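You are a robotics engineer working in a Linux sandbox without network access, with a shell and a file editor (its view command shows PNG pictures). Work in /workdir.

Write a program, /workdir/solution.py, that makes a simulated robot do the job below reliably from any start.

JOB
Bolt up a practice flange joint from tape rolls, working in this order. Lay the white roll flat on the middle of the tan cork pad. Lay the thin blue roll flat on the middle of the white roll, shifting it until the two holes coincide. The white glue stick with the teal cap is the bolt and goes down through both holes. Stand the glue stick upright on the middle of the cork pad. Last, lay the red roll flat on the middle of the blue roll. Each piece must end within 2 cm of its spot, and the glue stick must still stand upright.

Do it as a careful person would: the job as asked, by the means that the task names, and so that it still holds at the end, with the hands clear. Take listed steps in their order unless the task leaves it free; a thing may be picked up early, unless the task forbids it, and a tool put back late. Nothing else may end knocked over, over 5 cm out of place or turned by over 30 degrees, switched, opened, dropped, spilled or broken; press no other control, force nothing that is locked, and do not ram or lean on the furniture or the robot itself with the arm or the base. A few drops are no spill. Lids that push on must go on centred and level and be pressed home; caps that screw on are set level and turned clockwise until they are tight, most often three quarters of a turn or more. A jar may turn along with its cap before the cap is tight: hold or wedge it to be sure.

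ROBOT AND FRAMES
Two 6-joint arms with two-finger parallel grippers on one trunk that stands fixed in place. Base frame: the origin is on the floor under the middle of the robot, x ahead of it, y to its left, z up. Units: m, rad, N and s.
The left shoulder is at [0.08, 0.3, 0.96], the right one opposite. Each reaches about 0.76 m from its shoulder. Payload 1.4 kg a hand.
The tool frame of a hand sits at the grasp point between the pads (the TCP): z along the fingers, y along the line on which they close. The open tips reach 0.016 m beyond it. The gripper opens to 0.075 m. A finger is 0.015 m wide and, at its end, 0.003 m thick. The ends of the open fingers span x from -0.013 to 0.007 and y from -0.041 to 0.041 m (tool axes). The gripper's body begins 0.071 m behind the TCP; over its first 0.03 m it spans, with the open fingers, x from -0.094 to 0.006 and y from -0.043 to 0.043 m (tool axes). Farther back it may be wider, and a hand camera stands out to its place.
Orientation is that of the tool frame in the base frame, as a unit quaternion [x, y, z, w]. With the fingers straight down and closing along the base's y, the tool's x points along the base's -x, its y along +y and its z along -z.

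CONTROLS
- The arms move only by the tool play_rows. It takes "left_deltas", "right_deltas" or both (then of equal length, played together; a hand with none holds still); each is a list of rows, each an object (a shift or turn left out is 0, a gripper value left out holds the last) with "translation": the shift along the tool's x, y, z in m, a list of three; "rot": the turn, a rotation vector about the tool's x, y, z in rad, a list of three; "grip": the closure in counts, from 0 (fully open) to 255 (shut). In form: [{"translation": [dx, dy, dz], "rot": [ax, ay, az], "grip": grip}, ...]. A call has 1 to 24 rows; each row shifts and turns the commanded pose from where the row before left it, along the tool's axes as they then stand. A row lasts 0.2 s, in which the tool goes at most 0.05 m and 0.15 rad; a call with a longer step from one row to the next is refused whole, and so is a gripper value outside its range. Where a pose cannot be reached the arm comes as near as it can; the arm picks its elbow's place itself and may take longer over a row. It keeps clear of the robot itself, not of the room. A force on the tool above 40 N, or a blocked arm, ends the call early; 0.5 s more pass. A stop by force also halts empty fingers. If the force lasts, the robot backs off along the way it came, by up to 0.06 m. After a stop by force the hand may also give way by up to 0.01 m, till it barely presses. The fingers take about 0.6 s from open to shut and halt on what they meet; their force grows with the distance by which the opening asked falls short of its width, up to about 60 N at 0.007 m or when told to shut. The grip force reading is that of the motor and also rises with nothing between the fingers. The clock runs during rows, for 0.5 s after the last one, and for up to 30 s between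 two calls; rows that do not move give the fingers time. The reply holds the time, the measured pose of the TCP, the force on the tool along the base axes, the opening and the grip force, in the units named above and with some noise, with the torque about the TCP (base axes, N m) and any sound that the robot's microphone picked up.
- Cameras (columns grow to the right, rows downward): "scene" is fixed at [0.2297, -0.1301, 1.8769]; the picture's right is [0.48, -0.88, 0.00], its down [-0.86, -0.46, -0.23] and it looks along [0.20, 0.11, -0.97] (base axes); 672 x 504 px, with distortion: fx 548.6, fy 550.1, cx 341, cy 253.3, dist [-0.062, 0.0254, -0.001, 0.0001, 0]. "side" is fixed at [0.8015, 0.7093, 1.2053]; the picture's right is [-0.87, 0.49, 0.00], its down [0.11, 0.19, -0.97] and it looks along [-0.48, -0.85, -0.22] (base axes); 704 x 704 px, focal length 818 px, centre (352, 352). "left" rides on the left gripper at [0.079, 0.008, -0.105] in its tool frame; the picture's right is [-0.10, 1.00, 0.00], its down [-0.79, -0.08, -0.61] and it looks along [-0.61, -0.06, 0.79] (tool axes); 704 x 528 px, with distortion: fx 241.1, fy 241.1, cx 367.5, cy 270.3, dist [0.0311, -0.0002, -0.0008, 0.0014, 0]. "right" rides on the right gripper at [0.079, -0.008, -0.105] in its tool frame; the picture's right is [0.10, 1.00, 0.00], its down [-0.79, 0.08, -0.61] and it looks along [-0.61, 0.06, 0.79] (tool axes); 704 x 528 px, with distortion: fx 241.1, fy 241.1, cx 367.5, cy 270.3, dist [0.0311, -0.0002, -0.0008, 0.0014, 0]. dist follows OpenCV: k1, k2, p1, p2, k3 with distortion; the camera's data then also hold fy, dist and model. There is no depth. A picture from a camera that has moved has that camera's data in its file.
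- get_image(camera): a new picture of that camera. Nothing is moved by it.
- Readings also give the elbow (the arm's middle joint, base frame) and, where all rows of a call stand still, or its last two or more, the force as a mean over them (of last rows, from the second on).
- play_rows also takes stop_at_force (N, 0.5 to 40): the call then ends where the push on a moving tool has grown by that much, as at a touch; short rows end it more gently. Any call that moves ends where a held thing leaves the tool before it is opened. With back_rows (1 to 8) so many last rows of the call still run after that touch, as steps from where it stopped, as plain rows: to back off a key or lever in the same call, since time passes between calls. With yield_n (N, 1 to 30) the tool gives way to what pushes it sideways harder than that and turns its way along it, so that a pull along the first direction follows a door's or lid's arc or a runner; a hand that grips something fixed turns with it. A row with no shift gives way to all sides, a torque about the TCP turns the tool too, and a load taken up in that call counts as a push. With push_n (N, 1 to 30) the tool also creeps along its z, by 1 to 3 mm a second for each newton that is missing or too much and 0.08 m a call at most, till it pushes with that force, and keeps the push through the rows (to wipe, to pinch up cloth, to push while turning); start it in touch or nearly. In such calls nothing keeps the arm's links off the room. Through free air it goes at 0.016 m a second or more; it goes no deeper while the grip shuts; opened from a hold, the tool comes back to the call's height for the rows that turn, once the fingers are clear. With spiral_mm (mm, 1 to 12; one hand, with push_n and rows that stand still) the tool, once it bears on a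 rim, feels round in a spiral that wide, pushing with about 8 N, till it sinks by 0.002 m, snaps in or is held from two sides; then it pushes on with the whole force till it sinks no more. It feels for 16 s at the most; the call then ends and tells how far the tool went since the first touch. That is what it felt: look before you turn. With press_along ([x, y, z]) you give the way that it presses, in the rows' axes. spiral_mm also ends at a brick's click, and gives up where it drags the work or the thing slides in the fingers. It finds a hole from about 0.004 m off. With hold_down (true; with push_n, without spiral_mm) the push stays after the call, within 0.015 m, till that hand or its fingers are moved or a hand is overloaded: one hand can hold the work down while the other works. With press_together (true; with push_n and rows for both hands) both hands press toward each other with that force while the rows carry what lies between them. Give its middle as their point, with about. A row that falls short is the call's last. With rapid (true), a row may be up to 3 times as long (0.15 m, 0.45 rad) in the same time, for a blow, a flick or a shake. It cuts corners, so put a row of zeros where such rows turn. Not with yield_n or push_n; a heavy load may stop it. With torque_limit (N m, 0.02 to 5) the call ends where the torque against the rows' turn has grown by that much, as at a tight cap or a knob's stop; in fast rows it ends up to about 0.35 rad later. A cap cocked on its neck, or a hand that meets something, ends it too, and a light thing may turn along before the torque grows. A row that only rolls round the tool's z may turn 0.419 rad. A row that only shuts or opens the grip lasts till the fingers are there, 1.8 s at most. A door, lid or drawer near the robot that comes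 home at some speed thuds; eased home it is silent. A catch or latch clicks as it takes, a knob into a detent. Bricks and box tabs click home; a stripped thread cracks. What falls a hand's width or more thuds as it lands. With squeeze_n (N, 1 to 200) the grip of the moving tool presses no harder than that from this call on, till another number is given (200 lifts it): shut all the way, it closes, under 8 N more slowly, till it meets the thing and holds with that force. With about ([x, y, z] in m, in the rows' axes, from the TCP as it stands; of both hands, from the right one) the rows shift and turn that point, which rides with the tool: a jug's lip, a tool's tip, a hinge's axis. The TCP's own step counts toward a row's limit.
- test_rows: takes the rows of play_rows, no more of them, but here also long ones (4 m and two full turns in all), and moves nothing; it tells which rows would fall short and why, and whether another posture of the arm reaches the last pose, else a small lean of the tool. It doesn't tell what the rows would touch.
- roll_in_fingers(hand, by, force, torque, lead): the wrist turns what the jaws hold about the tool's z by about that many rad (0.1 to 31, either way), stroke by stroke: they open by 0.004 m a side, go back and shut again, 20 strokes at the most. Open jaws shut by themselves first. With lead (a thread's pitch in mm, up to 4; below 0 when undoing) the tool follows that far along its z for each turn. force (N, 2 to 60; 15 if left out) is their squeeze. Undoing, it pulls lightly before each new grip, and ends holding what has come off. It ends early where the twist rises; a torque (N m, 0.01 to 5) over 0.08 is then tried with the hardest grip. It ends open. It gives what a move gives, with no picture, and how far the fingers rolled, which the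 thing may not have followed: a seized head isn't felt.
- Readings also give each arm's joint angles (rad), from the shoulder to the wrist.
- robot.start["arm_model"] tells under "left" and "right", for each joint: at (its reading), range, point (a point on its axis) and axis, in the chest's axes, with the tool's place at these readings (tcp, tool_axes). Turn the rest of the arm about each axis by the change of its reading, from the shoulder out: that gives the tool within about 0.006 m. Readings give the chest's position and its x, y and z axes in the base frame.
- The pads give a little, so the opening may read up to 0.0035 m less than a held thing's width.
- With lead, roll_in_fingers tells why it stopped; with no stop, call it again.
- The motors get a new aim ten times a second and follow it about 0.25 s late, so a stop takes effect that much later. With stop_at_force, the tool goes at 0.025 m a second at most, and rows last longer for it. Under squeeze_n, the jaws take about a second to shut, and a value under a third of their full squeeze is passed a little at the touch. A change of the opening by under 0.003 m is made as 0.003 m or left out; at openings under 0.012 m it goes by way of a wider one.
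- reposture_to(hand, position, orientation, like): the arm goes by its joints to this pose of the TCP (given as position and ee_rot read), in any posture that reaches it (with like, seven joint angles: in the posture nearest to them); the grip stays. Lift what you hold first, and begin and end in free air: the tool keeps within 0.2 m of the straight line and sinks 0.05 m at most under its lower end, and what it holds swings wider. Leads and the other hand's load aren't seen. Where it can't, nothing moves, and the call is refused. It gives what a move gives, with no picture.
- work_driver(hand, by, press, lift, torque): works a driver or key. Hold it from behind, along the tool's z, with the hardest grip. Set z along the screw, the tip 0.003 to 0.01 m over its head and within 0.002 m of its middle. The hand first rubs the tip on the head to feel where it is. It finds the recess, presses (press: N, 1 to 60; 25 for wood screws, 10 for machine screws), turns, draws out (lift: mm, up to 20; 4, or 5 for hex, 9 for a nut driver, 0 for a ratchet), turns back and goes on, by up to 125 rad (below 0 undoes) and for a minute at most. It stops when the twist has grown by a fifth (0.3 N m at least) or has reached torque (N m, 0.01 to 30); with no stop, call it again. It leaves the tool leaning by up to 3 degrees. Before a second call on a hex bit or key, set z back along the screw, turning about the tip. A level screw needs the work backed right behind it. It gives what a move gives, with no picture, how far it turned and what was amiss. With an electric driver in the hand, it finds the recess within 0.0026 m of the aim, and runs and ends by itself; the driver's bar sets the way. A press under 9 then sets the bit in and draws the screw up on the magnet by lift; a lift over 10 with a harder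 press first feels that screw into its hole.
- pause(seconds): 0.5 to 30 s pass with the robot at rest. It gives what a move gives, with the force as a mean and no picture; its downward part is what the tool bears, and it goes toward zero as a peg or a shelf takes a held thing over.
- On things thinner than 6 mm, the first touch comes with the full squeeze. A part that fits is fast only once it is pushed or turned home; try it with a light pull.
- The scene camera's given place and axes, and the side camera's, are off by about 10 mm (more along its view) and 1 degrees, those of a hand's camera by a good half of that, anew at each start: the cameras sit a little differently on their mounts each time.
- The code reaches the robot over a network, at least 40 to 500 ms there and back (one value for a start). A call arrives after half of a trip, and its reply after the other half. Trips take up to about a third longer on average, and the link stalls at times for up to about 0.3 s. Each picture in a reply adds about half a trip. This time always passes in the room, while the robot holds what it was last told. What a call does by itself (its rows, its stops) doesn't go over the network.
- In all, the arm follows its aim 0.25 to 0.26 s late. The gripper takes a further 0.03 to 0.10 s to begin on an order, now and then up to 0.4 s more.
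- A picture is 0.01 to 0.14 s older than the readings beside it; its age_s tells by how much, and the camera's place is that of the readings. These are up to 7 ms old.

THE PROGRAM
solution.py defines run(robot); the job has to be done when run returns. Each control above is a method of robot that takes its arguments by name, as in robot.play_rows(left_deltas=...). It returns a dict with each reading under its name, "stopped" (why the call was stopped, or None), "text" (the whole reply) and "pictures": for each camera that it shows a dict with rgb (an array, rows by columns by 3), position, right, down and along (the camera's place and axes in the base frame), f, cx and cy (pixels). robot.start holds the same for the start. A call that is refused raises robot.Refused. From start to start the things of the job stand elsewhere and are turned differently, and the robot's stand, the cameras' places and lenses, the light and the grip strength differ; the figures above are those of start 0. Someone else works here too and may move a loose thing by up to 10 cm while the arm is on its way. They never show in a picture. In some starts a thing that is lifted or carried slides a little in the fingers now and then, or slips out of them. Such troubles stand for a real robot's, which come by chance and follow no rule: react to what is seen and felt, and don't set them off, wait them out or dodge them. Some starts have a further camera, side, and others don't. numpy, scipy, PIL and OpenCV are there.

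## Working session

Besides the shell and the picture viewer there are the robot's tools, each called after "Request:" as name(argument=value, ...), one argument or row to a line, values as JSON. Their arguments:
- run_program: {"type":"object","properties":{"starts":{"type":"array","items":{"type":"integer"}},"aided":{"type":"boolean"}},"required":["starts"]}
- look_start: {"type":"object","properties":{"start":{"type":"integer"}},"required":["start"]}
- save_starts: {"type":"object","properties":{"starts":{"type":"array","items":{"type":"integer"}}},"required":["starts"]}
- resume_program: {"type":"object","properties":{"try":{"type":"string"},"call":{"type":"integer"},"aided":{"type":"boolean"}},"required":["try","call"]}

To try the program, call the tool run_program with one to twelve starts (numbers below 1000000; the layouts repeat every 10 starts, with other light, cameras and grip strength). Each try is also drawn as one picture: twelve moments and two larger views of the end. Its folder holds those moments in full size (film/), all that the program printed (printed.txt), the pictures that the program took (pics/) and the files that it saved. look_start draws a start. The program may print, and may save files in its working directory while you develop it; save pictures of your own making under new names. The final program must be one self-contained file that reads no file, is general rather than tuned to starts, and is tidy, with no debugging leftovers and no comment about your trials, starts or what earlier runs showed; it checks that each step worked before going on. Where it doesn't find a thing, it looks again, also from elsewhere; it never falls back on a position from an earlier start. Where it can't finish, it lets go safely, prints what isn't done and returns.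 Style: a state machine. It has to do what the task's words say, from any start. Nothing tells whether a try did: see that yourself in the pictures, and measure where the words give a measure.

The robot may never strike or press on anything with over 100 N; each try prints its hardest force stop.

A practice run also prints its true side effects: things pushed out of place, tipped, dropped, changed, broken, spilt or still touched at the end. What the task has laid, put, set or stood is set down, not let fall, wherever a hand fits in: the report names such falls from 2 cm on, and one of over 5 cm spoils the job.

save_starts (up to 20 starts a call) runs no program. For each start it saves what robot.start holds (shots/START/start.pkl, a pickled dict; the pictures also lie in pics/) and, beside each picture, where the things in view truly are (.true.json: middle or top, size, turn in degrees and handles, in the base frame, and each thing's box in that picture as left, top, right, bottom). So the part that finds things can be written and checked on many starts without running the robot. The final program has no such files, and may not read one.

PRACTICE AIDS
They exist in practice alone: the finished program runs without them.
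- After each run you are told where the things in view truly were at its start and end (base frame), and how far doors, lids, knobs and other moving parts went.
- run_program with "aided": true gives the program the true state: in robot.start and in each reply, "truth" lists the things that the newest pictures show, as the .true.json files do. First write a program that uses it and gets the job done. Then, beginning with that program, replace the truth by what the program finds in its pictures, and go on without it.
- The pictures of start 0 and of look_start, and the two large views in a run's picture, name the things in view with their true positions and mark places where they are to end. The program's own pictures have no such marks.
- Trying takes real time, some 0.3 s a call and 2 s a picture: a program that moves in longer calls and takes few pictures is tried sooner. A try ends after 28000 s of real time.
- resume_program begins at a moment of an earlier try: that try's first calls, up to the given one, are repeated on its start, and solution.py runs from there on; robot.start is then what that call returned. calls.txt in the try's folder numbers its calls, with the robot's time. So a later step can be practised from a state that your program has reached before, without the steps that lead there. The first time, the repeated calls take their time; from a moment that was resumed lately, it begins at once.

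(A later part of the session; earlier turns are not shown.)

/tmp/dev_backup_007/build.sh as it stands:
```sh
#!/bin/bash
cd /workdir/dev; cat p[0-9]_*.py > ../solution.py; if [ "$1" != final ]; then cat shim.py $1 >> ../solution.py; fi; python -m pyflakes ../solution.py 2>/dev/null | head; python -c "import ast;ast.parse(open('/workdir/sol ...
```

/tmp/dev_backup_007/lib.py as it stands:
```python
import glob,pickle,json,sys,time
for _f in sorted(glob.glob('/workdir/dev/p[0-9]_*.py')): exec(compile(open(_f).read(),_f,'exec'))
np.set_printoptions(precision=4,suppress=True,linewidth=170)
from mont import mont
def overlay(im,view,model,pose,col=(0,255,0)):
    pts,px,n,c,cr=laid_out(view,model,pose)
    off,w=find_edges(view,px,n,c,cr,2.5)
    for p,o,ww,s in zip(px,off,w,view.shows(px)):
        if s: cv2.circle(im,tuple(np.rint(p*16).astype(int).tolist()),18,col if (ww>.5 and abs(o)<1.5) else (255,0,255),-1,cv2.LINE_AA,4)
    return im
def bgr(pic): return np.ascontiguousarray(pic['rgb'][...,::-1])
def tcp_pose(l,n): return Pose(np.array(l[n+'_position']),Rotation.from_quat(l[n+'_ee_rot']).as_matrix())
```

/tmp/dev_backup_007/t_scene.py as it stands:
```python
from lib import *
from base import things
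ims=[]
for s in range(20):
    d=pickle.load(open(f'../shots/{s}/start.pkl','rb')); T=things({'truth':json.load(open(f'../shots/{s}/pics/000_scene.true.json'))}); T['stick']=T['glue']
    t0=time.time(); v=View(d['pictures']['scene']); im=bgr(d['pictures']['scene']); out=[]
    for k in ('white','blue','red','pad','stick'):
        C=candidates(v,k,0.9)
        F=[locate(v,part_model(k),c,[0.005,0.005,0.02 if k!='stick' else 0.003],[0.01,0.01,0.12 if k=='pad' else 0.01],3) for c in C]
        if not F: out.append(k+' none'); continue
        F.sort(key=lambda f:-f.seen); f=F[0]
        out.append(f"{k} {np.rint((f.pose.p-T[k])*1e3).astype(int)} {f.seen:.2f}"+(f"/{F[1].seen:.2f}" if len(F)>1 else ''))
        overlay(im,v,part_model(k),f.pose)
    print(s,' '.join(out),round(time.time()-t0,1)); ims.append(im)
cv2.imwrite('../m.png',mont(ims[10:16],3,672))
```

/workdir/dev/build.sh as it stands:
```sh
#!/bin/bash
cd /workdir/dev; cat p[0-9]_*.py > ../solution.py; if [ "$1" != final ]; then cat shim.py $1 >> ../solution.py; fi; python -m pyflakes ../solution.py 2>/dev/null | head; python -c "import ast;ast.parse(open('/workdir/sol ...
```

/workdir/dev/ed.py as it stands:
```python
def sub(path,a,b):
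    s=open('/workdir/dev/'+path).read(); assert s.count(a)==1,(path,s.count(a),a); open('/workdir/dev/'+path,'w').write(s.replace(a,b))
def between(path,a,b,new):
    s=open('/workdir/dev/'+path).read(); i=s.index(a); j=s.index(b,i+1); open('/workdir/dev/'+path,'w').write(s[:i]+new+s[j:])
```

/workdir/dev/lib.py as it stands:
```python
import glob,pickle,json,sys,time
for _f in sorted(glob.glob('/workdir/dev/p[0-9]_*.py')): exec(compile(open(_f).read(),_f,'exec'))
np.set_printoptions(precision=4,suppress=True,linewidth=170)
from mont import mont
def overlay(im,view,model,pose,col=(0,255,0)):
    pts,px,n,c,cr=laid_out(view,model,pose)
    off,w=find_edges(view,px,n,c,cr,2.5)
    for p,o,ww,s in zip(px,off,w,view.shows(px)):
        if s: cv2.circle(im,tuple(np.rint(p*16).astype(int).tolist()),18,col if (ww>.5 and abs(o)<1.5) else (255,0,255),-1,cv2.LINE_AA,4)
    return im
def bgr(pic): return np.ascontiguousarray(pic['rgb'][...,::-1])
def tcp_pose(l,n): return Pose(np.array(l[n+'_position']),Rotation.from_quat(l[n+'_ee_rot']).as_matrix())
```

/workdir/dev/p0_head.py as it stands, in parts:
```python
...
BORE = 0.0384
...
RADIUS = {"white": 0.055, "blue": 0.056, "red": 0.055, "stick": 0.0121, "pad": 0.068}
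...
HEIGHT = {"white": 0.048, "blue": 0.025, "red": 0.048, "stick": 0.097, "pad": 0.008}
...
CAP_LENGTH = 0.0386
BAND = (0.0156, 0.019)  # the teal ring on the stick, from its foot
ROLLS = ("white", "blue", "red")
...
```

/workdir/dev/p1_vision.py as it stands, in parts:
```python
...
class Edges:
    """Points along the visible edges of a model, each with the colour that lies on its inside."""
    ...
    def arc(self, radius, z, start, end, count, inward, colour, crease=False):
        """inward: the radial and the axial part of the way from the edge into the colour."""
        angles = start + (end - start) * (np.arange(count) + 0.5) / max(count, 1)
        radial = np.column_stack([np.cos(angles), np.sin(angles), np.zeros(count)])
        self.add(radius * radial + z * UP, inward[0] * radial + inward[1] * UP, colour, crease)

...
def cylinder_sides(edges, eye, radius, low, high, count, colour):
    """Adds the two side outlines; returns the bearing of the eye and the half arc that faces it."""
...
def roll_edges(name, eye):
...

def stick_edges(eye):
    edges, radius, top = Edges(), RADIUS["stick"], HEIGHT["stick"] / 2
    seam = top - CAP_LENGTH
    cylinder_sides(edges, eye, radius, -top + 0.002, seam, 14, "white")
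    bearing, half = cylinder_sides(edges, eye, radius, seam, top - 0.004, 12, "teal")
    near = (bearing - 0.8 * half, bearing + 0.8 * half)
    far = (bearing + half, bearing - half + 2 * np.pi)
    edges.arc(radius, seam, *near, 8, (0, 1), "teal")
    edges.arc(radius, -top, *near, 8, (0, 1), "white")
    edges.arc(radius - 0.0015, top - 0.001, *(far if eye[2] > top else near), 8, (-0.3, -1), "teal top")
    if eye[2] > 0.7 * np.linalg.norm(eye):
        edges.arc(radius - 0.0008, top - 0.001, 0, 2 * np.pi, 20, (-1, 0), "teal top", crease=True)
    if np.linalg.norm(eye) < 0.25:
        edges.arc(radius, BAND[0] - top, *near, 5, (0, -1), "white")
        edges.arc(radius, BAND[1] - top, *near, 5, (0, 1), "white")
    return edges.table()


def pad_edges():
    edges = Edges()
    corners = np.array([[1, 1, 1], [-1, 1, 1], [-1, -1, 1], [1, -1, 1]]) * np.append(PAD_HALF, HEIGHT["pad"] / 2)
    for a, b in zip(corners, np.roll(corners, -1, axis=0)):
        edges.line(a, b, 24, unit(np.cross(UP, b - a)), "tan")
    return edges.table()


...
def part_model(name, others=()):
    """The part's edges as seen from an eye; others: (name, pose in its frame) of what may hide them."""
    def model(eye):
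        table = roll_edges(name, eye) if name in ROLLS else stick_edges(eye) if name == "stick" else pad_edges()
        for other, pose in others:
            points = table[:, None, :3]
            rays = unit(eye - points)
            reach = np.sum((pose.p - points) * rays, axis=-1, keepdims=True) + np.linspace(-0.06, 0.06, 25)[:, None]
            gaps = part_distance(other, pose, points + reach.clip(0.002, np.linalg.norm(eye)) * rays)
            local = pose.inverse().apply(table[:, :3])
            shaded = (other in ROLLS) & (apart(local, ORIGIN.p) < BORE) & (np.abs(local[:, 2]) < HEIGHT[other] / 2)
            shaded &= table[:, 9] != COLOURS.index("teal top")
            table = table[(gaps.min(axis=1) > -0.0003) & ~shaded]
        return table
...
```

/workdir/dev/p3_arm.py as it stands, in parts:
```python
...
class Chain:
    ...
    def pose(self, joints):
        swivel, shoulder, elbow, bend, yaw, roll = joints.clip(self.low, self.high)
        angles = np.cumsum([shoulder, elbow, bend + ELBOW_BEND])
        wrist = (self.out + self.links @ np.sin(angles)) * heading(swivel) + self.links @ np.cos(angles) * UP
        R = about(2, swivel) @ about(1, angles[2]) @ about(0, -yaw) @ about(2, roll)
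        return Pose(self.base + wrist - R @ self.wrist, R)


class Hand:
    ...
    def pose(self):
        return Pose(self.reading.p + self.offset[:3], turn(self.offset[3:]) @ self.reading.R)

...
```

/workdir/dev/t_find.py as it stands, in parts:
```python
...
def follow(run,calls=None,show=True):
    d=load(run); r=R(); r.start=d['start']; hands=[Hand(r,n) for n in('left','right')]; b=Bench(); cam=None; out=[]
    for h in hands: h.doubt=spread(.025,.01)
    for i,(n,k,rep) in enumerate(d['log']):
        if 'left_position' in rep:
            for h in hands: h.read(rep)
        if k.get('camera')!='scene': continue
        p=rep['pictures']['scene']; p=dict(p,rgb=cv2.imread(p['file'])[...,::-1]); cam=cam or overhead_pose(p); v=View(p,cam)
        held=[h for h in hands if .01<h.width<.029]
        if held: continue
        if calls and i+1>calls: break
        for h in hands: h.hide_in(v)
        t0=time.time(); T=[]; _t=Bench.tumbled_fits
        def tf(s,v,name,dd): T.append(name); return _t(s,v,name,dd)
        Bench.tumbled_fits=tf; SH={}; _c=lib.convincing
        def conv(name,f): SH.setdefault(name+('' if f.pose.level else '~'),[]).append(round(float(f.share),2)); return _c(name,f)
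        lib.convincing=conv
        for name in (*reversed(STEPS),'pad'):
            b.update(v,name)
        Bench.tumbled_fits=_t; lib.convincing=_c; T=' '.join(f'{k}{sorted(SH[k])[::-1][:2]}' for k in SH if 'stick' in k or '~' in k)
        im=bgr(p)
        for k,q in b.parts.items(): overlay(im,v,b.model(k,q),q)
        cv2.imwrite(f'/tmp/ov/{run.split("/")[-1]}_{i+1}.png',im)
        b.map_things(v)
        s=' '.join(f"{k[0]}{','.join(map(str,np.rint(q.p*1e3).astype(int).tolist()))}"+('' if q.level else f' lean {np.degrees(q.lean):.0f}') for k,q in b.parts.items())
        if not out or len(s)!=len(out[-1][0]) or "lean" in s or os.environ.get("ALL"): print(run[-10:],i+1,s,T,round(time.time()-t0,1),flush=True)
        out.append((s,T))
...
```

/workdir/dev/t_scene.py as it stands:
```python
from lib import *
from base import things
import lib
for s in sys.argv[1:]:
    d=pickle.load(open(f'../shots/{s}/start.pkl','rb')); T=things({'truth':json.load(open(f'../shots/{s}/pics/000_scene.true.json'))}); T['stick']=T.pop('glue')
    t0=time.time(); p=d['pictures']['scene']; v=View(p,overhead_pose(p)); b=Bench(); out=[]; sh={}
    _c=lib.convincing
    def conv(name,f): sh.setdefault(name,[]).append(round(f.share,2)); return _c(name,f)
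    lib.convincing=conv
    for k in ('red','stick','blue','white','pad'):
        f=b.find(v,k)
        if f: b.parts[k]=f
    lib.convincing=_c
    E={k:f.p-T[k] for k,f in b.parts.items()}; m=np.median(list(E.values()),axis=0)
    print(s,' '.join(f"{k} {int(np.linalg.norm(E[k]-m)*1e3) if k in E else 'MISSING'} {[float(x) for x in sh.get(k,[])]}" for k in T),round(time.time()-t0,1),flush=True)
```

```bash
cd /workdir/dev; export OMP_NUM_THREADS=1
(python3 t_scene.py $(seq 0 19) > /tmp/f1.txt & python3 t_scene.py $(seq 100 119) > /tmp/f2.txt; wait); cat /tmp/f1.txt /tmp/f2.txt | cut -c1-210
(python3 t_find.py 009_start3 010_start3 010_start8:200 > /tmp/f1.txt & python3 t_find.py 010_start7 010_start13 010_start17 009_start2 > /tmp/f2.txt; wait); cat /tmp/f1.txt /tmp/f2.txt | awk '{k=$1" "$3$4$5$6$7; if(k!=p)print; p=k}' | cut -c1-210
```

```text
0 white 2 [0.96, 0.25, 0.21, 0.22] red 2 [1.0, 0.19] pad 0 [1.0, 0.32] blue 3 [0.88] stick 3 [0.9, 0.2] 2.9
1 white 4 [1.0, 0.25] red 8 [0.99, 0.21] pad 0 [1.0, 0.31] blue 4 [0.87] stick 4 [0.6, 0.18, 0.6, 0.62, 0.62, 0.41, 0.57, 0.59, 0.2, 0.2, 0.23, 0.19, 0.19] 4.0
2 white 1 [1.0, 0.15] red 2 [0.99, 0.24] pad 0 [1.0, 0.32] blue 1 [0.85, 0.24] stick 4 [0.83, 0.24] 3.0
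3 white 0 [1.0, 0.16] red 0 [0.99, 0.2] pad 0 [1.0, 0.33] blue 1 [0.91] stick 0 [0.8, 0.12] 2.1
4 white 1 [0.99, 0.25] red 3 [0.99] pad 0 [1.0, 0.33] blue 0 [0.87] stick 2 [0.66, 0.01, 0.66, 0.64, 0.72, 0.55, 0.61, 0.62, 0.24, 0.23, 0.22, 0.22, 0.2] 4.1
5 white 2 [0.99, 0.33] red 3 [0.99, 0.19] pad 1 [0.99, 0.32] blue 1 [0.9] stick 4 [0.79, 0.13] 2.9
6 white 2 [1.0, 0.29] red 2 [0.98, 0.25] pad 1 [1.0, 0.13] blue 0 [0.96] stick 2 [0.78, 0.19] 3.0
7 white 0 [0.98, 0.22] red 1 [0.97, 0.19] pad 0 [1.0, 0.33] blue 2 [0.96] stick 1 [0.75, 0.21] 2.2
8 white 4 [1.0, 0.28] red 4 [0.98, 0.22] pad 1 [0.99, 0.35] blue 3 [1.0, 0.09] stick 5 [0.7, 0.02, 0.7, 0.67, 0.64, 0.52, 0.62, 0.61, 0.2, 0.18, 0.17, 0.18, 0.21] 5.0
9 white 1 [0.97, 0.17] red 1 [0.97, 0.12] pad 0 [1.0, 0.33] blue 0 [0.94] stick 1 [0.66, 0.03, 0.66, 0.59, 0.6, 0.49, 0.53, 0.61, 0.22, 0.23, 0.24, 0.23, 0.24] 4.0
10 white 0 [0.99, 0.24, 0.17] red 0 [0.95] pad 0 [1.0, 0.31] blue 1 [0.91] stick 0 [0.85, 0.18] 2.1
11 white 2 [0.93, 0.22] red 4 [1.0, 0.33] pad 0 [1.0, 0.32] blue 3 [0.92] stick 1 [0.86, 0.24] 2.0
12 white 1 [0.98, 0.2] red 1 [0.94, 0.26] pad 0 [1.0, 0.31] blue 1 [0.83] stick 2 [0.8, 0.2] 2.0
13 white 1 [1.0, 0.28] red 1 [0.97, 0.25] pad 0 [1.0, 0.33] blue 1 [0.89, 0.23] stick 1 [0.77, 0.16] 2.1
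14 white 2 [0.99, 0.3] red 3 [0.98, 0.14] pad 0 [1.0, 0.33] blue 2 [0.92] stick 3 [0.77, 0.12] 2.0
15 white 0 [1.0, 0.23] red 1 [0.95, 0.24] pad 0 [1.0, 0.32] blue 0 [0.98, 0.29] stick 2 [0.83, 0.29] 2.3
16 white 2 [1.0, 0.24] red 4 [0.97, 0.25] pad 1 [0.98, 0.15] blue 2 [0.94, 0.25] stick 4 [0.62, 0.05, 0.62, 0.62, 0.6, 0.46, 0.58, 0.54, 0.38, 0.37, 0.3, 0.41, 0.25] 4.6
17 white 0 [1.0, 0.28] red 0 [0.98, 0.23] pad 0 [1.0, 0.2] blue 1 [0.84] stick 0 [0.83, 0.25] 2.1
18 white 0 [1.0, 0.22] red 0 [0.93, 0.21] pad 0 [1.0, 0.33] blue 1 [0.91] stick 1 [0.8, 0.16] 2.0
19 white 2 [1.0, 0.32] red 4 [0.98] pad 0 [1.0, 0.15] blue 2 [0.95] stick 5 [0.79, 0.19] 1.9
100 white 1 [0.98, 0.17] red 2 [0.99, 0.19] pad 0 [1.0, 0.31] blue 1 [0.78] stick 0 [0.82, 0.13] 2.8
101 white 1 [1.0, 0.15] red 1 [0.99, 0.2] pad 0 [1.0, 0.33] blue 2 [0.91] stick 1 [0.87, 0.15] 2.6
102 white 1 [1.0, 0.13] red 1 [1.0, 0.12] pad 0 [1.0, 0.32] blue 1 [0.92, 0.16] stick 2 [0.9, 0.22] 2.2
103 white 1 [0.99, 0.25] red 3 [0.99, 0.2] pad 0 [1.0, 0.33] blue 2 [0.9] stick 2 [0.75, 0.2] 2.2
104 white 3 [0.93, 0.17] red 5 [0.9, 0.15] pad 0 [1.0, 0.33] blue 2 [0.98] stick 3 [0.91, 0.04] 2.7
105 white 2 [1.0, 0.24] red 3 [0.96, 0.3] pad 0 [1.0, 0.33] blue 2 [0.82] stick 2 [0.86, 0.23] 2.1
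106 white 2 [1.0, 0.26] red 3 [0.95, 0.31] pad 0 [0.99, 0.33] blue 2 [0.85, 0.33] stick 4 [0.74, 0.15] 2.3
107 white 2 [0.96, 0.15] red 2 [0.99, 0.24] pad 0 [1.0, 0.33] blue 1 [0.87] stick 1 [0.87, 0.1] 2.3
108 white 3 [1.0, 0.32] red 1 [0.93, 0.25] pad 1 [1.0, 0.35] blue 2 [0.94] stick 4 [0.85, 0.18] 2.5
109 white 1 [1.0, 0.39] red 1 [0.98, 0.24] pad 0 [1.0, 0.33] blue 2 [0.93] stick 2 [0.79, 0.09] 2.7
110 white 3 [0.98, 0.17] red 4 [1.0, 0.13] pad 0 [1.0, 0.32] blue 3 [0.97] stick 4 [0.84, 0.28] 2.1
111 white 2 [0.97, 0.24] red 4 [0.99] pad 0 [1.0, 0.33] blue 2 [0.79] stick 1 [0.86, 0.04] 2.5
112 white 4 [1.0, 0.23] red 4 [0.99, 0.31] pad 0 [1.0, 0.31] blue 3 [0.87] stick 10 [0.63, 0.24, 0.63, 0.74, 0.69, 0.68, 0.67, 0.71, 0.2, 0.21, 0.22, 0.25, 0.17] 4.0
113 white 4 [0.96, 0.25] red 10 [0.93, 0.15] pad 0 [0.93, 0.33] blue 3 [0.94] stick 5 [0.84, 0.18] 2.5
114 white 0 [0.99, 0.25] red 0 [0.97] pad 0 [1.0, 0.32] blue 2 [0.91] stick 3 [0.78, 0.24] 2.5
115 white 4 [1.0, 0.26] red 4 [0.99, 0.22] pad 2 [0.98, 0.3] blue 2 [0.96] stick 4 [0.88, 0.27] 2.4
116 white 1 [0.99, 0.33] red 2 [0.97, 0.19] pad 0 [0.99, 0.31] blue 1 [0.86] stick 2 [0.84, 0.11] 2.5
117 white 0 [0.97, 0.22] red 0 [0.99, 0.25] pad 0 [1.0, 0.27] blue 0 [0.87] stick 0 [0.75, 0.17] 2.5
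118 white 4 [0.99, 0.2] red 4 [0.97, 0.25] pad 0 [1.0, 0.32] blue 3 [0.88] stick 7 [0.68, 0.24, 0.68, 0.77, 0.75, 0.58, 0.6, 0.57, 0.36, 0.33, 0.31, 0.32, 0.31] 3.4
119 white 3 [0.97, 0.2] red 6 [1.0] pad 0 [1.0, 0.16] blue 1 [0.97, 0.07] stick 4 [0.7, 0.17, 0.7, 0.6, 0.47, 0.59, 0.57, 0.52, 0.26, 0.24, 0.25, 0.3, 0.28] 3.9
009_start3 5 r847,-288,924 s572,34,948 b686,82,912 w578,-271,924 p675,-94,904 stick[0.8, 0.14] 2.1
009_start3 52 r847,-288,924 s572,34,948 b686,82,912 w683,-92,932 p675,-94,904  1.6
009_start3 68 r847,-288,924 s571,35,948 b608,108,912 w683,-92,932 p675,-94,904  1.2
009_start3 117 r847,-288,924 s572,34,948 b600,-122,947 lean 44 w658,-85,932 p675,-94,904 blue~[1.0, 1.0] 4.0
009_start3 124 r847,-288,924 s572,34,948 b618,-93,956 lean 45 w685,-74,932 p675,-94,904 blue~[0.99, 0.99] 4.5
009_start3 131 r847,-288,924 s572,34,948 b619,-93,947 lean 44 w685,-73,932 p675,-94,904 blue~[1.0, 0.99] 3.5
010_start3 5 r847,-288,924 s572,34,948 b685,82,912 w578,-271,924 p675,-94,904 stick[0.8, 0.14] 2.3
010_start3 48 r847,-288,924 s572,34,948 b686,82,912 w680,-95,932 p675,-94,904  1.0
010_start3 70 r847,-288,924 s571,35,948 b607,109,912 w680,-95,932 p675,-94,904  1.1
010_start3 146 r847,-287,924 s679,-94,956 b685,-94,968 w680,-95,932 p675,-94,904 stick[0.88, 0.84] 0.8
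010_start3 269 r608,45,924 s670,-88,968 lean 51 b666,-75,968 w680,-95,932 p675,-94,904 stick[0.78, 0.78] stick~[0.98, 0.9] 3.2
010_start3 270 r608,45,924 s657,-78,956 b666,-75,968 w680,-95,932 p675,-94,904 stick[0.79, 0.74] 1.0
010_start3 287 r608,46,924 s696,71,948 b669,-42,950 lean 48 w683,-101,932 p675,-94,904 stick[0.52, 0.52] stick~[0.82, 0.8] blue~[0.98, 0.98] 6.2
010_start3 315 r608,46,924 s702,64,949 lean 26 b646,-260,912 w685,-103,932 p675,-94,904 stick[0.32, 0.22] stick~[0.85, 0.77] 3.1
010_start3 371 r608,46,924 s702,64,949 lean 26 b680,-90,968 w677,-93,932 p675,-94,904 stick[0.33, 0.22] stick~[0.85, 0.77] 2.7
010_start8 5 r707,-158,924 s675,177,948 b564,101,912 w550,-209,924 p548,-54,904 stick[0.7, 0.7] stick~[0.67, 0.65] 3.0
010_start8 49 r707,-158,924 s675,177,948 b564,101,912 w551,-51,932 p548,-54,904  0.8
010_start7 5 r794,-127,924 s519,172,948 b684,156,912 w526,-220,924 p555,-38,904 stick[0.72, 0.17] 1.5
010_start7 55 r794,-127,924 s519,172,948 b684,156,912 w556,-38,932 p555,-39,904  1.2
010_start7 89 r794,-127,924 s572,93,945 lean 41 b560,-40,968 w556,-38,932 p555,-39,904 stick[0.39, 0.19] stick~[0.84, 0.81] 2.7
010_start7 90 r794,-127,924 s572,93,945 lean 41 b561,-40,968 w556,-38,932 p555,-39,904 stick[0.38, 0.19] stick~[0.83, 0.81] 2.9
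010_start7 93 r794,-127,924 s572,93,945 lean 41 b560,-40,968 w556,-38,932 p555,-39,904 stick[0.39, 0.18] stick~[0.89, 0.83] 2.9
010_start7 94 r794,-127,924 s572,94,945 lean 40 b561,-40,968 w556,-38,932 p555,-39,904 stick[0.39, 0.19] stick~[0.88, 0.83] 2.3
010_start7 95 r794,-127,924 s572,93,945 lean 41 b560,-40,968 w556,-38,932 p555,-39,904 stick[0.37, 0.2] stick~[0.83, 0.8] 3.1
010_start7 96 r794,-127,924 s572,93,945 lean 41 b561,-40,968 w556,-38,932 p555,-39,904 stick[0.36, 0.18] stick~[0.88, 0.8] 3.3
010_start7 97 r794,-127,924 s572,93,945 lean 41 b560,-40,968 w556,-38,932 p555,-39,904 stick[0.39, 0.21] stick~[0.81, 0.74] 2.2
010_start7 98 r794,-127,924 s572,93,945 lean 40 b560,-40,968 w556,-38,932 p555,-39,904 stick[0.38, 0.2] stick~[0.8, 0.8] 2.2
010_start7 100 r794,-127,924 s572,93,945 lean 41 b560,-40,968 w556,-38,932 p555,-39,904 stick[0.38, 0.19] stick~[0.84, 0.8] 3.1
010_start7 101 r794,-127,924 s572,93,945 lean 41 b561,-40,968 w556,-38,932 p555,-39,904 stick[0.37, 0.22] stick~[0.8, 0.72] 3.2
010_start7 102 r794,-127,924 s572,93,945 lean 41 b560,-40,968 w556,-38,932 p555,-39,904 stick[0.4, 0.2] stick~[0.89, 0.79] 3.2
10_start13 5 r813,-289,924 s540,31,948 b653,78,912 w546,-272,924 p643,-96,904 stick[0.78, 0.16] 2.2
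10_start13 45 r813,-290,924 s540,31,948 b653,77,912 w647,-96,932 p643,-96,904  1.3
10_start13 60 r813,-290,924 s540,31,948 b578,105,912 w647,-96,932 p643,-96,904  1.1
10_start13 92 r813,-290,924 b650,-94,968 w647,-96,932 p643,-96,904 stick[0.17, 0.14] stick~[0.4, 0.35] 3.7
10_start17 5 r809,-99,924 s531,200,948 b700,186,912 w539,-192,924 p568,-10,904 stick[0.81, 0.17] 2.1
10_start17 47 r809,-99,924 s531,200,948 b700,187,912 w573,-9,932 p568,-10,904  1.5
10_start17 85 r809,-99,924 b575,-9,968 w573,-9,932 p568,-10,904 stick[0.3, 0.16] stick~[0.54, 0.48] 3.0
009_start2 5 r757,-157,924 s500,256,948 b529,125,912 w528,-206,924 p551,-33,904 stick[0.84, 0.14] 1.4
009_start2 43 r757,-157,924 s500,256,948 b529,125,912 w555,-32,932 p551,-33,904  1.0
```

```bash
cd /workdir/dev; cp /tmp/p1_old.py p1_vision.py; python3 - <<'E'
from ed import *
between('p1_vision.py','def stick_edges','def pad_edges','''def stick_edges(eye, sunk):
    """sunk: the stick stands in the shade of a roll's hole, where little but its top is seen."""
    edges, radius, top = Edges(), RADIUS["stick"], HEIGHT["stick"] / 2
    seam = top - (0.024 if sunk else CAP_LENGTH)
    bearing, half = cylinder_sides(edges, eye, radius, seam, top - 0.004, 8 if sunk else 12, "teal")
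    near = (bearing - 0.8 * half, bearing + 0.8 * half)
    far = (bearing + half, bearing - half + 2 * np.pi)
    edges.arc(radius - 0.0015, top - 0.001, *(far if eye[2] > top else near), 8, (-0.3, -1), "teal top")
    if sunk:
        edges.arc(radius - 0.0008, top - 0.001, 0, 2 * np.pi, 20, (-1, 0), "teal top", crease=True)
        return edges.table()
    cylinder_sides(edges, eye, radius, -top + 0.002, seam, 14, "white")
    edges.arc(radius, seam, *near, 8, (0, 1), "teal")
    edges.arc(radius, -top, *near, 8, (0, 1), "white")
    if np.linalg.norm(eye) < 0.25:
        edges.arc(radius, BAND[0] - top, *near, 5, (0, -1), "white")
        edges.arc(radius, BAND[1] - top, *near, 5, (0, 1), "white")
    return edges.table()


''')
sub('p1_vision.py','''    def model(eye):
        table = roll_edges(name, eye) if name in ROLLS else stick_edges(eye) if name == "stick" else pad_edges()
''','''    sunk = any(other in ROLLS and np.linalg.norm(pose.p) < BORE for other, pose in others)

    def model(eye):
        table = roll_edges(name, eye) if name in ROLLS else stick_edges(eye, sunk) if name == "stick" else pad_edges()
''')
E
export OMP_NUM_THREADS=1
(python3 t_find.py 009_start3 010_start3 010_start8:200 > /tmp/f1.txt & python3 t_find.py 010_start7:100 010_start13 010_start17  > /tmp/f2.txt; wait); cat /tmp/f1.txt /tmp/f2.txt | awk '{k=$1" "$3$4$5$6$7; if(k!=p)print; p=k}' | cut -c1-210
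sed -i 's/^        Bench.tumbled_fits=tf; SH={};/        Bench.tumbled_fits=tf; SH={}; _lf=Bench.level_fit\n        def lf(s,v,name,g,*a):\n            f=_lf(s,v,name,g,*a)\n            if not a: SH.setdefault("T"+name,[]).append(round(float(f.share),2))\n            return f\n        Bench.level_fit=lf;/; s/Bench.tumbled_fits=_t; /Bench.tumbled_fits=_t; Bench.level_fit=_lf; /' t_find.py
(ALL=1 python3 t_find.py 011_start13:217 011_start9 011_start3 009_start1 009_start4 > /tmp/f1.txt &  ALL=1 python3 t_find.py 011_start7 011_start8 011_start17 011_start19 009_start5 010_start2 > /tmp/f2.txt; wait); cat /tmp/f1.txt /tmp/f2.txt | grep -v ',948 ' | cut -c1-200
```

```text
009_start3 5 r847,-288,924 s572,35,948 b686,82,912 w578,-271,924 p675,-94,904 stick[0.75, 0.15] 1.6
009_start3 52 r847,-288,924 s572,35,948 b686,82,912 w683,-92,932 p675,-94,904  1.4
009_start3 68 r847,-288,924 s572,35,948 b608,108,912 w683,-92,932 p675,-94,904  1.2
009_start3 117 r847,-288,924 s572,35,948 b600,-122,947 lean 44 w658,-85,932 p675,-94,904 blue~[1.0, 1.0] 2.6
009_start3 124 r847,-288,924 s572,35,948 b618,-93,956 lean 45 w685,-74,932 p675,-94,904 blue~[0.99, 0.99] 2.3
009_start3 131 r847,-288,924 s572,35,948 b619,-93,947 lean 44 w685,-73,932 p675,-94,904 blue~[1.0, 0.99] 1.8
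010_start3 5 r847,-288,924 s572,35,948 b685,82,912 w578,-271,924 p675,-94,904 stick[0.75, 0.15] 1.2
010_start3 48 r847,-288,924 s572,35,948 b686,82,912 w680,-95,932 p675,-94,904  0.8
010_start3 70 r847,-288,924 s572,35,948 b607,109,912 w680,-95,932 p675,-94,904  0.6
010_start3 146 r847,-287,924 s679,-94,956 b685,-94,968 w680,-95,932 p675,-94,904 stick[0.97, 0.95] 0.6
010_start3 269 r608,45,924 s670,-89,968 lean 51 b666,-75,968 w680,-95,932 p675,-94,904 stick[0.79, 0.79] stick~[0.99, 0.91] 2.3
010_start3 270 r608,45,924 s657,-78,956 b666,-75,968 w680,-95,932 p675,-94,904 stick[0.82, 0.78] 0.5
010_start3 287 r608,46,924 s700,55,913 lean 89 b669,-42,950 lean 48 w683,-101,932 p675,-94,904 stick[0.49, 0.49] stick~[0.89, 0.89] blue~[0.98, 0.98] 3.6
010_start3 315 r608,46,924 s710,64,912 lean 90 b646,-260,912 w685,-103,932 p675,-94,904 stick[0.29, 0.22] stick~[0.93, 0.87] 1.8
010_start3 371 r608,46,924 s710,64,913 lean 89 b680,-90,968 w677,-93,932 p675,-94,904 stick[0.27, 0.27] stick~[0.94, 0.9] 1.9
010_start3 373 r608,46,924 s710,64,913 lean 90 b680,-90,968 w677,-93,932 p675,-94,904 stick[0.3, 0.28] stick~[0.93, 0.88] 1.6
010_start3 374 r608,46,924 s710,64,913 lean 89 b680,-90,968 w677,-93,932 p675,-94,904 stick[0.31, 0.28] stick~[0.94, 0.9] 1.6
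010_start3 376 r608,46,924 s710,64,913 lean 90 b680,-90,968 w677,-93,932 p675,-94,904 stick[0.3, 0.27] stick~[0.94, 0.88] 1.7
010_start3 377 r608,46,924 s710,64,913 lean 89 b680,-90,968 w677,-93,932 p675,-94,904 stick[0.29, 0.21] stick~[0.94, 0.91] 1.6
010_start3 378 r608,46,924 s709,64,913 lean 89 b680,-90,968 w677,-93,932 p675,-94,904 stick[0.29, 0.21] stick~[0.94, 0.9] 1.6
010_start3 379 r608,46,924 s710,64,913 lean 89 b680,-90,968 w677,-93,932 p675,-94,904 stick[0.31, 0.22] stick~[0.94, 0.89] 1.7
010_start3 380 r608,46,924 s710,64,913 lean 90 b680,-90,968 w677,-93,932 p675,-94,904 stick[0.31, 0.29] stick~[0.94, 0.89] 1.7
010_start8 5 r707,-158,924 s674,177,948 b564,101,912 w550,-209,924 p548,-54,904 stick[0.63, 0.63] stick~[0.61, 0.61] 2.6
010_start8 49 r707,-158,924 s675,177,948 b564,101,912 w551,-51,932 p548,-54,904  0.8
010_start7 5 r794,-127,924 s519,172,948 b684,156,912 w526,-220,924 p555,-38,904 stick[0.65, 0.65] stick~[0.76, 0.65] 3.3
010_start7 55 r794,-127,924 s519,172,948 b684,156,912 w556,-38,932 p555,-39,904  1.5
010_start7 89 r794,-127,924 s582,101,912 lean 91 b560,-40,968 w556,-38,932 p555,-39,904 stick[0.33, 0.21] stick~[0.96, 0.88] 2.2
010_start7 90 r794,-127,924 s582,101,912 lean 90 b561,-40,968 w556,-38,932 p555,-39,904 stick[0.34, 0.22] stick~[0.96, 0.89] 1.6
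010_start7 93 r794,-127,924 s582,101,912 lean 90 b560,-40,968 w556,-38,932 p555,-39,904 stick[0.35, 0.19] stick~[0.96, 0.89] 1.7
010_start7 94 r794,-127,924 s582,101,912 lean 91 b561,-40,968 w556,-38,932 p555,-39,904 stick[0.33, 0.2] stick~[0.96, 0.88] 1.6
010_start7 95 r794,-127,924 s582,101,912 lean 90 b560,-40,968 w556,-38,932 p555,-39,904 stick[0.33, 0.21] stick~[0.96, 0.89] 1.6
010_start7 96 r794,-127,924 s582,101,912 lean 90 b561,-40,968 w556,-38,932 p555,-39,904 stick[0.32, 0.21] stick~[0.96, 0.88] 1.6
010_start7 97 r794,-127,924 s582,101,912 lean 90 b560,-40,968 w556,-38,932 p555,-39,904 stick[0.35, 0.24] stick~[0.96, 0.89] 1.6
010_start7 100 r794,-127,924 s582,101,912 lean 91 b560,-40,968 w556,-38,932 p555,-39,904 stick[0.33, 0.2] stick~[0.96, 0.89] 1.6
10_start13 5 r813,-289,924 s540,31,948 b653,78,912 w546,-272,924 p643,-96,904 stick[0.74, 0.17] 1.4
10_start13 45 r813,-290,924 s540,31,948 b653,77,912 w647,-96,932 p643,-96,904  1.1
10_start13 60 r813,-290,924 s540,31,948 b578,105,912 w647,-96,932 p643,-96,904  0.8
10_start13 92 r813,-290,924 b650,-94,968 w647,-96,932 p643,-96,904 stick[0.16, 0.07] stick~[0.34, 0.34] 2.2
10_start17 5 r809,-99,924 s531,200,948 b700,186,912 w539,-192,924 p568,-10,904 stick[0.73, 0.21] 1.2
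10_start17 47 r809,-99,924 s531,200,948 b700,187,912 w573,-9,932 p568,-10,904  0.8
10_start17 85 r809,-99,924 b575,-9,968 w573,-9,932 p568,-10,904 stick[0.24, 0.14] stick~[0.55, 0.49] 2.0
11_start13 152 r813,-290,924 s648,-97,956 b653,-96,968 w648,-95,932 p643,-96,904 Tstick[0.06] stick[0.73, 0.7] 0.7
11_start13 169 r752,-278,924 s648,-96,956 b653,-96,968 w648,-95,932 p643,-96,904 Tstick[0.79] 0.6
11_start13 185 r707,-270,924 s648,-96,956 b653,-96,968 w648,-95,932 p643,-96,904 Tstick[0.79] 0.6
11_start13 217 r654,-95,1005 s648,-96,956 b653,-96,968 w648,-95,932 p643,-96,904 Tstick[0.75] 1.1
011_start9 111 r811,-195,924 s621,-47,956 b625,-47,968 w621,-44,932 p617,-44,904 Tstick[0.0] stick[0.91, 0.89] 1.1
011_start9 128 r715,-212,924 s621,-47,956 b625,-47,968 w621,-44,932 p617,-44,904 Tstick[0.89] 1.0
011_start9 162 r624,-46,1005 s622,-47,956 b625,-47,968 w621,-44,932 p617,-44,904 Tstick[0.77] 1.2
011_start9 163 r624,-46,1005 s622,-47,956 b625,-47,968 w621,-44,932 p617,-44,904 Tstick[0.75] 0.4
011_start9 170 r624,-46,1005 s622,-47,956 b625,-47,968 w621,-44,932 p617,-44,904 Tstick[0.74] 0.4
011_start9 177 r624,-46,1005 s622,-47,956 b625,-47,968 w621,-44,932 p617,-44,904 Tstick[0.74] 0.4
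011_start3 118 r847,-288,924 s677,-95,956 b682,-93,968 w679,-93,932 p675,-94,904 Tstick[0.04] stick[0.97, 0.96] 0.9
011_start3 132 r810,-279,924 s678,-94,956 b682,-93,968 w679,-93,932 p675,-94,904 Tstick[0.97] 0.8
011_start3 146 r742,-252,924 s678,-94,956 b682,-93,968 w679,-93,932 p675,-94,904 Tstick[0.95] 0.9
011_start3 180 r683,-92,1005 s678,-94,956 b682,-93,968 w679,-93,932 p675,-94,904 Tstick[0.97] 1.2
009_start1 102 r766,-228,924 s599,5,956 b599,5,968 w596,5,932 p594,6,904 Tstick[0.01] stick[0.92, 0.92] 0.7
009_start1 117 r714,-229,924 s600,5,956 b599,5,968 w596,5,932 p594,6,904 Tstick[0.91] 0.7
009_start1 149 r602,8,1005 s600,5,956 b599,5,968 w596,5,932 p594,6,904 Tstick[0.9] 0.8
009_start4 99 r777,-265,924 s623,-15,956 b628,-14,968 w624,-11,932 p621,-12,904 Tstick[0.11] stick[0.9, 0.88] 0.6
009_start4 115 r742,-263,924 s623,-15,956 b627,-14,968 w624,-11,932 p621,-12,904 Tstick[0.9] 0.5
009_start4 148 r629,-13,1005 s624,-15,956 b627,-14,968 w624,-11,932 p621,-12,904 Tstick[0.86] 0.7
011_start7 116 r794,-127,924 s564,-44,956 b559,-39,968 w556,-37,932 p555,-39,904 Tstick[0.0] stick[0.88, 0.83] 0.7
011_start7 143 r794,-127,924 s562,-38,956 b560,-39,968 w556,-37,932 p555,-39,904 Tstick[0.84] 0.4
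011_start7 157 r675,-174,924 s561,-36,956 b560,-39,968 w556,-37,932 p555,-39,904 Tstick[0.96] 0.6
011_start7 191 r562,-36,1005 s561,-36,956 b560,-39,968 w556,-37,932 p555,-39,904 Tstick[0.96] 0.8
011_start8 110 r707,-158,924 s552,-60,956 b553,-55,968 w551,-53,932 p548,-54,904 Tstick[0.01] stick[0.88, 0.83] 0.9
011_start8 146 r555,-55,1005 s552,-59,956 b553,-55,968 w551,-53,932 p548,-54,904 Tstick[0.91] 1.1
11_start17 102 r809,-99,924 s571,-11,956 b577,-14,968 w571,-12,932 p568,-10,904 Tstick[0.01] stick[0.94, 0.93] 1.1
11_start17 120 r716,-139,924 s571,-11,956 b577,-14,968 w571,-12,932 p568,-10,904 Tstick[0.94] 0.7
11_start17 154 r578,-13,1005 s571,-11,956 b577,-14,968 w571,-12,932 p568,-10,904 Tstick[0.89] 0.9
11_start19 114 r845,-164,924 s654,-16,956 b653,-18,968 w652,-15,932 p649,-14,904 Tstick[0.0] stick[0.93, 0.86] 1.1
11_start19 131 r748,-180,924 s655,-16,956 b653,-18,968 w652,-15,932 p649,-14,904 Tstick[0.94] 1.0
11_start19 162 r654,-17,1005 s655,-16,956 b653,-18,968 w652,-15,932 p649,-14,904 Tstick[0.91] 1.2
009_start5 113 r750,-135,924 s523,32,956 b519,35,968 w518,38,932 p515,36,904 Tstick[0.0] stick[0.96, 0.95] 1.1
009_start5 126 r657,-124,924 s523,32,956 b519,35,968 w518,38,932 p515,36,904 Tstick[0.96] 1.0
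009_start5 160 r522,35,1005 s523,32,956 b519,35,968 w518,38,932 p515,36,904 Tstick[0.96] 0.8
010_start2 107 r757,-157,924 s557,-35,956 b555,-34,968 w554,-32,932 p551,-33,904 Tstick[0.0] stick[0.94, 0.9] 0.8
010_start2 121 r670,-184,924 s558,-35,956 b555,-34,968 w554,-32,932 p551,-33,904 Tstick[0.94] 0.7
010_start2 155 r558,-30,1005 s558,-35,956 b555,-34,968 w554,-32,932 p551,-33,904 Tstick[0.95] 1.2
```

```bash
cd /workdir/dev; ./build.sh; grep -h -B3 -A3 'left the tool' ../runs/*/dbg.txt | cut -c1-200 | head -60
```

```text
[120] survey
    ov52 map {'red': [750, -135, 924], 'pad': [514, 36, 904], 'white': [514, 39, 932], 'blue': [520, 38, 968]} miss {'white': 3.0, 'blue': 6.3}
[121] place stick left cost 1.40 tilt 56 off -6 roll -0 slack 110 goal [514  36 956]
    !! call 122 stopped in row 15 (left hand): the held thing left the tool; the commanded pose is now the measured one []
Trouble: the left arm stopped: stopped in row 15 (left hand): the held thing left the tool; the commanded pose is now the measured one.
[122] recover
The glue stick has slipped out of the fingers.
      move 1 calls err [ 1 -1  3] [-0.4 -0.8  0.2] w 0.0 droop [ 3  1 -3  2 -4  2]
--
      move 2 calls err [ 1 -1 -1] [ 0.  -0.1  0. ] w 0.0464 droop [ 3 -4 -5 11 -2  3]
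    ov29 T stick 0.77/86 s0 [-1  1  0] | white 0.88/40 s0 | blue 0.96/37 s0 do [ 0 -1  0] [ 0.  -0.   0.1]
      move 2 calls err [-1  1 -1] [0.1 0.2 0.1] w 0.0464 droop [ 0 -4 -9  8  2  1]
    !! call 113 stopped in row 2 (right hand): the held thing left the tool; the commanded pose is now the measured one []
Trouble: the right arm stopped: stopped in row 2 (right hand): the held thing left the tool; the commanded pose is now the measured one.
[113] recover
The glue stick has slipped out of the fingers.
    !! call 115 stopped in row 1 (right hand): the held thing left the tool; the commanded pose is now the measured one []
Trouble: the right arm stopped: stopped in row 1 (right hand): the held thing left the tool; the commanded pose is now the measured one.
[115] recover
[115] survey
    ov30 map {'red': [847, -287, 924], 'pad': [675, -93, 904], 'white': [680, -93, 932], 'blue': [685, -94, 968], 'stick': [570, 37, 948]} miss {'white': 4.2, 'blue': 5.5}
--
    ov73 blue 0.99/70 s1 | red 0.30/17 s0 ** | white 0.91/30 s0 | T stick 0.07/16 s0 ** [0 0 0] do [ 0 -1 -1] [0.3 0.  0. ]
      move 3 calls err [1 0 1] [-0.2  0.   0.1] w 0.0456 droop [-1  1 -6 13 -2  3]
    ov74 white 0.49/76 s0 ** | blue 0.86/61 s0 | pad 0.62/47 s2 | T stick 0.00/3 s0 ** [0 0 0] do [1 0 0] [ 0.2  0.1 -1. ]
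    !! call 283 stopped in row 1 (left hand): the held thing left the tool; the commanded pose is now the measured one []
Trouble: the left arm stopped: stopped in row 1 (left hand): the held thing left the tool; the commanded pose is now the measured one.
[283] recover
The glue stick has slipped out of the fingers.
      move 1 calls err [-2 -4 10] [-1.  -1.1 -0.6] w 0.0 droop [  1 -10   6  -6   0   1]
--
    ov8 T white 0.87/117 s0 [0 0 0] | pad 0.99/85 s0 | stick 0.88/76 s1 do [0 0 0] [-0.  -0.1 -0. ]
      move 1 calls err [0 0 0] [ 0.5 -0.3 -0.3] w 0.044 droop [-1  3 -3  5  0 -5]
    ov9 T white 0.69/73 s0 [0 0 0] | pad 0.91/84 s0 | blue 0.98/68 s0 do [0 0 0] [ 0.  -0.   0.1]
    !! call 37 stopped in row 2 (right hand): the held thing left the tool; the commanded pose is now the measured one []
Trouble: the right arm stopped: stopped in row 2 (right hand): the held thing left the tool; the commanded pose is now the measured one.
[37] recover
The white roll has slipped out of the fingers.
      move 1 calls err [ 8  1 13] [ 0.2 -2.1  0.3] w 0.015 droop [-1 -8 10 -9  1 -1]
```

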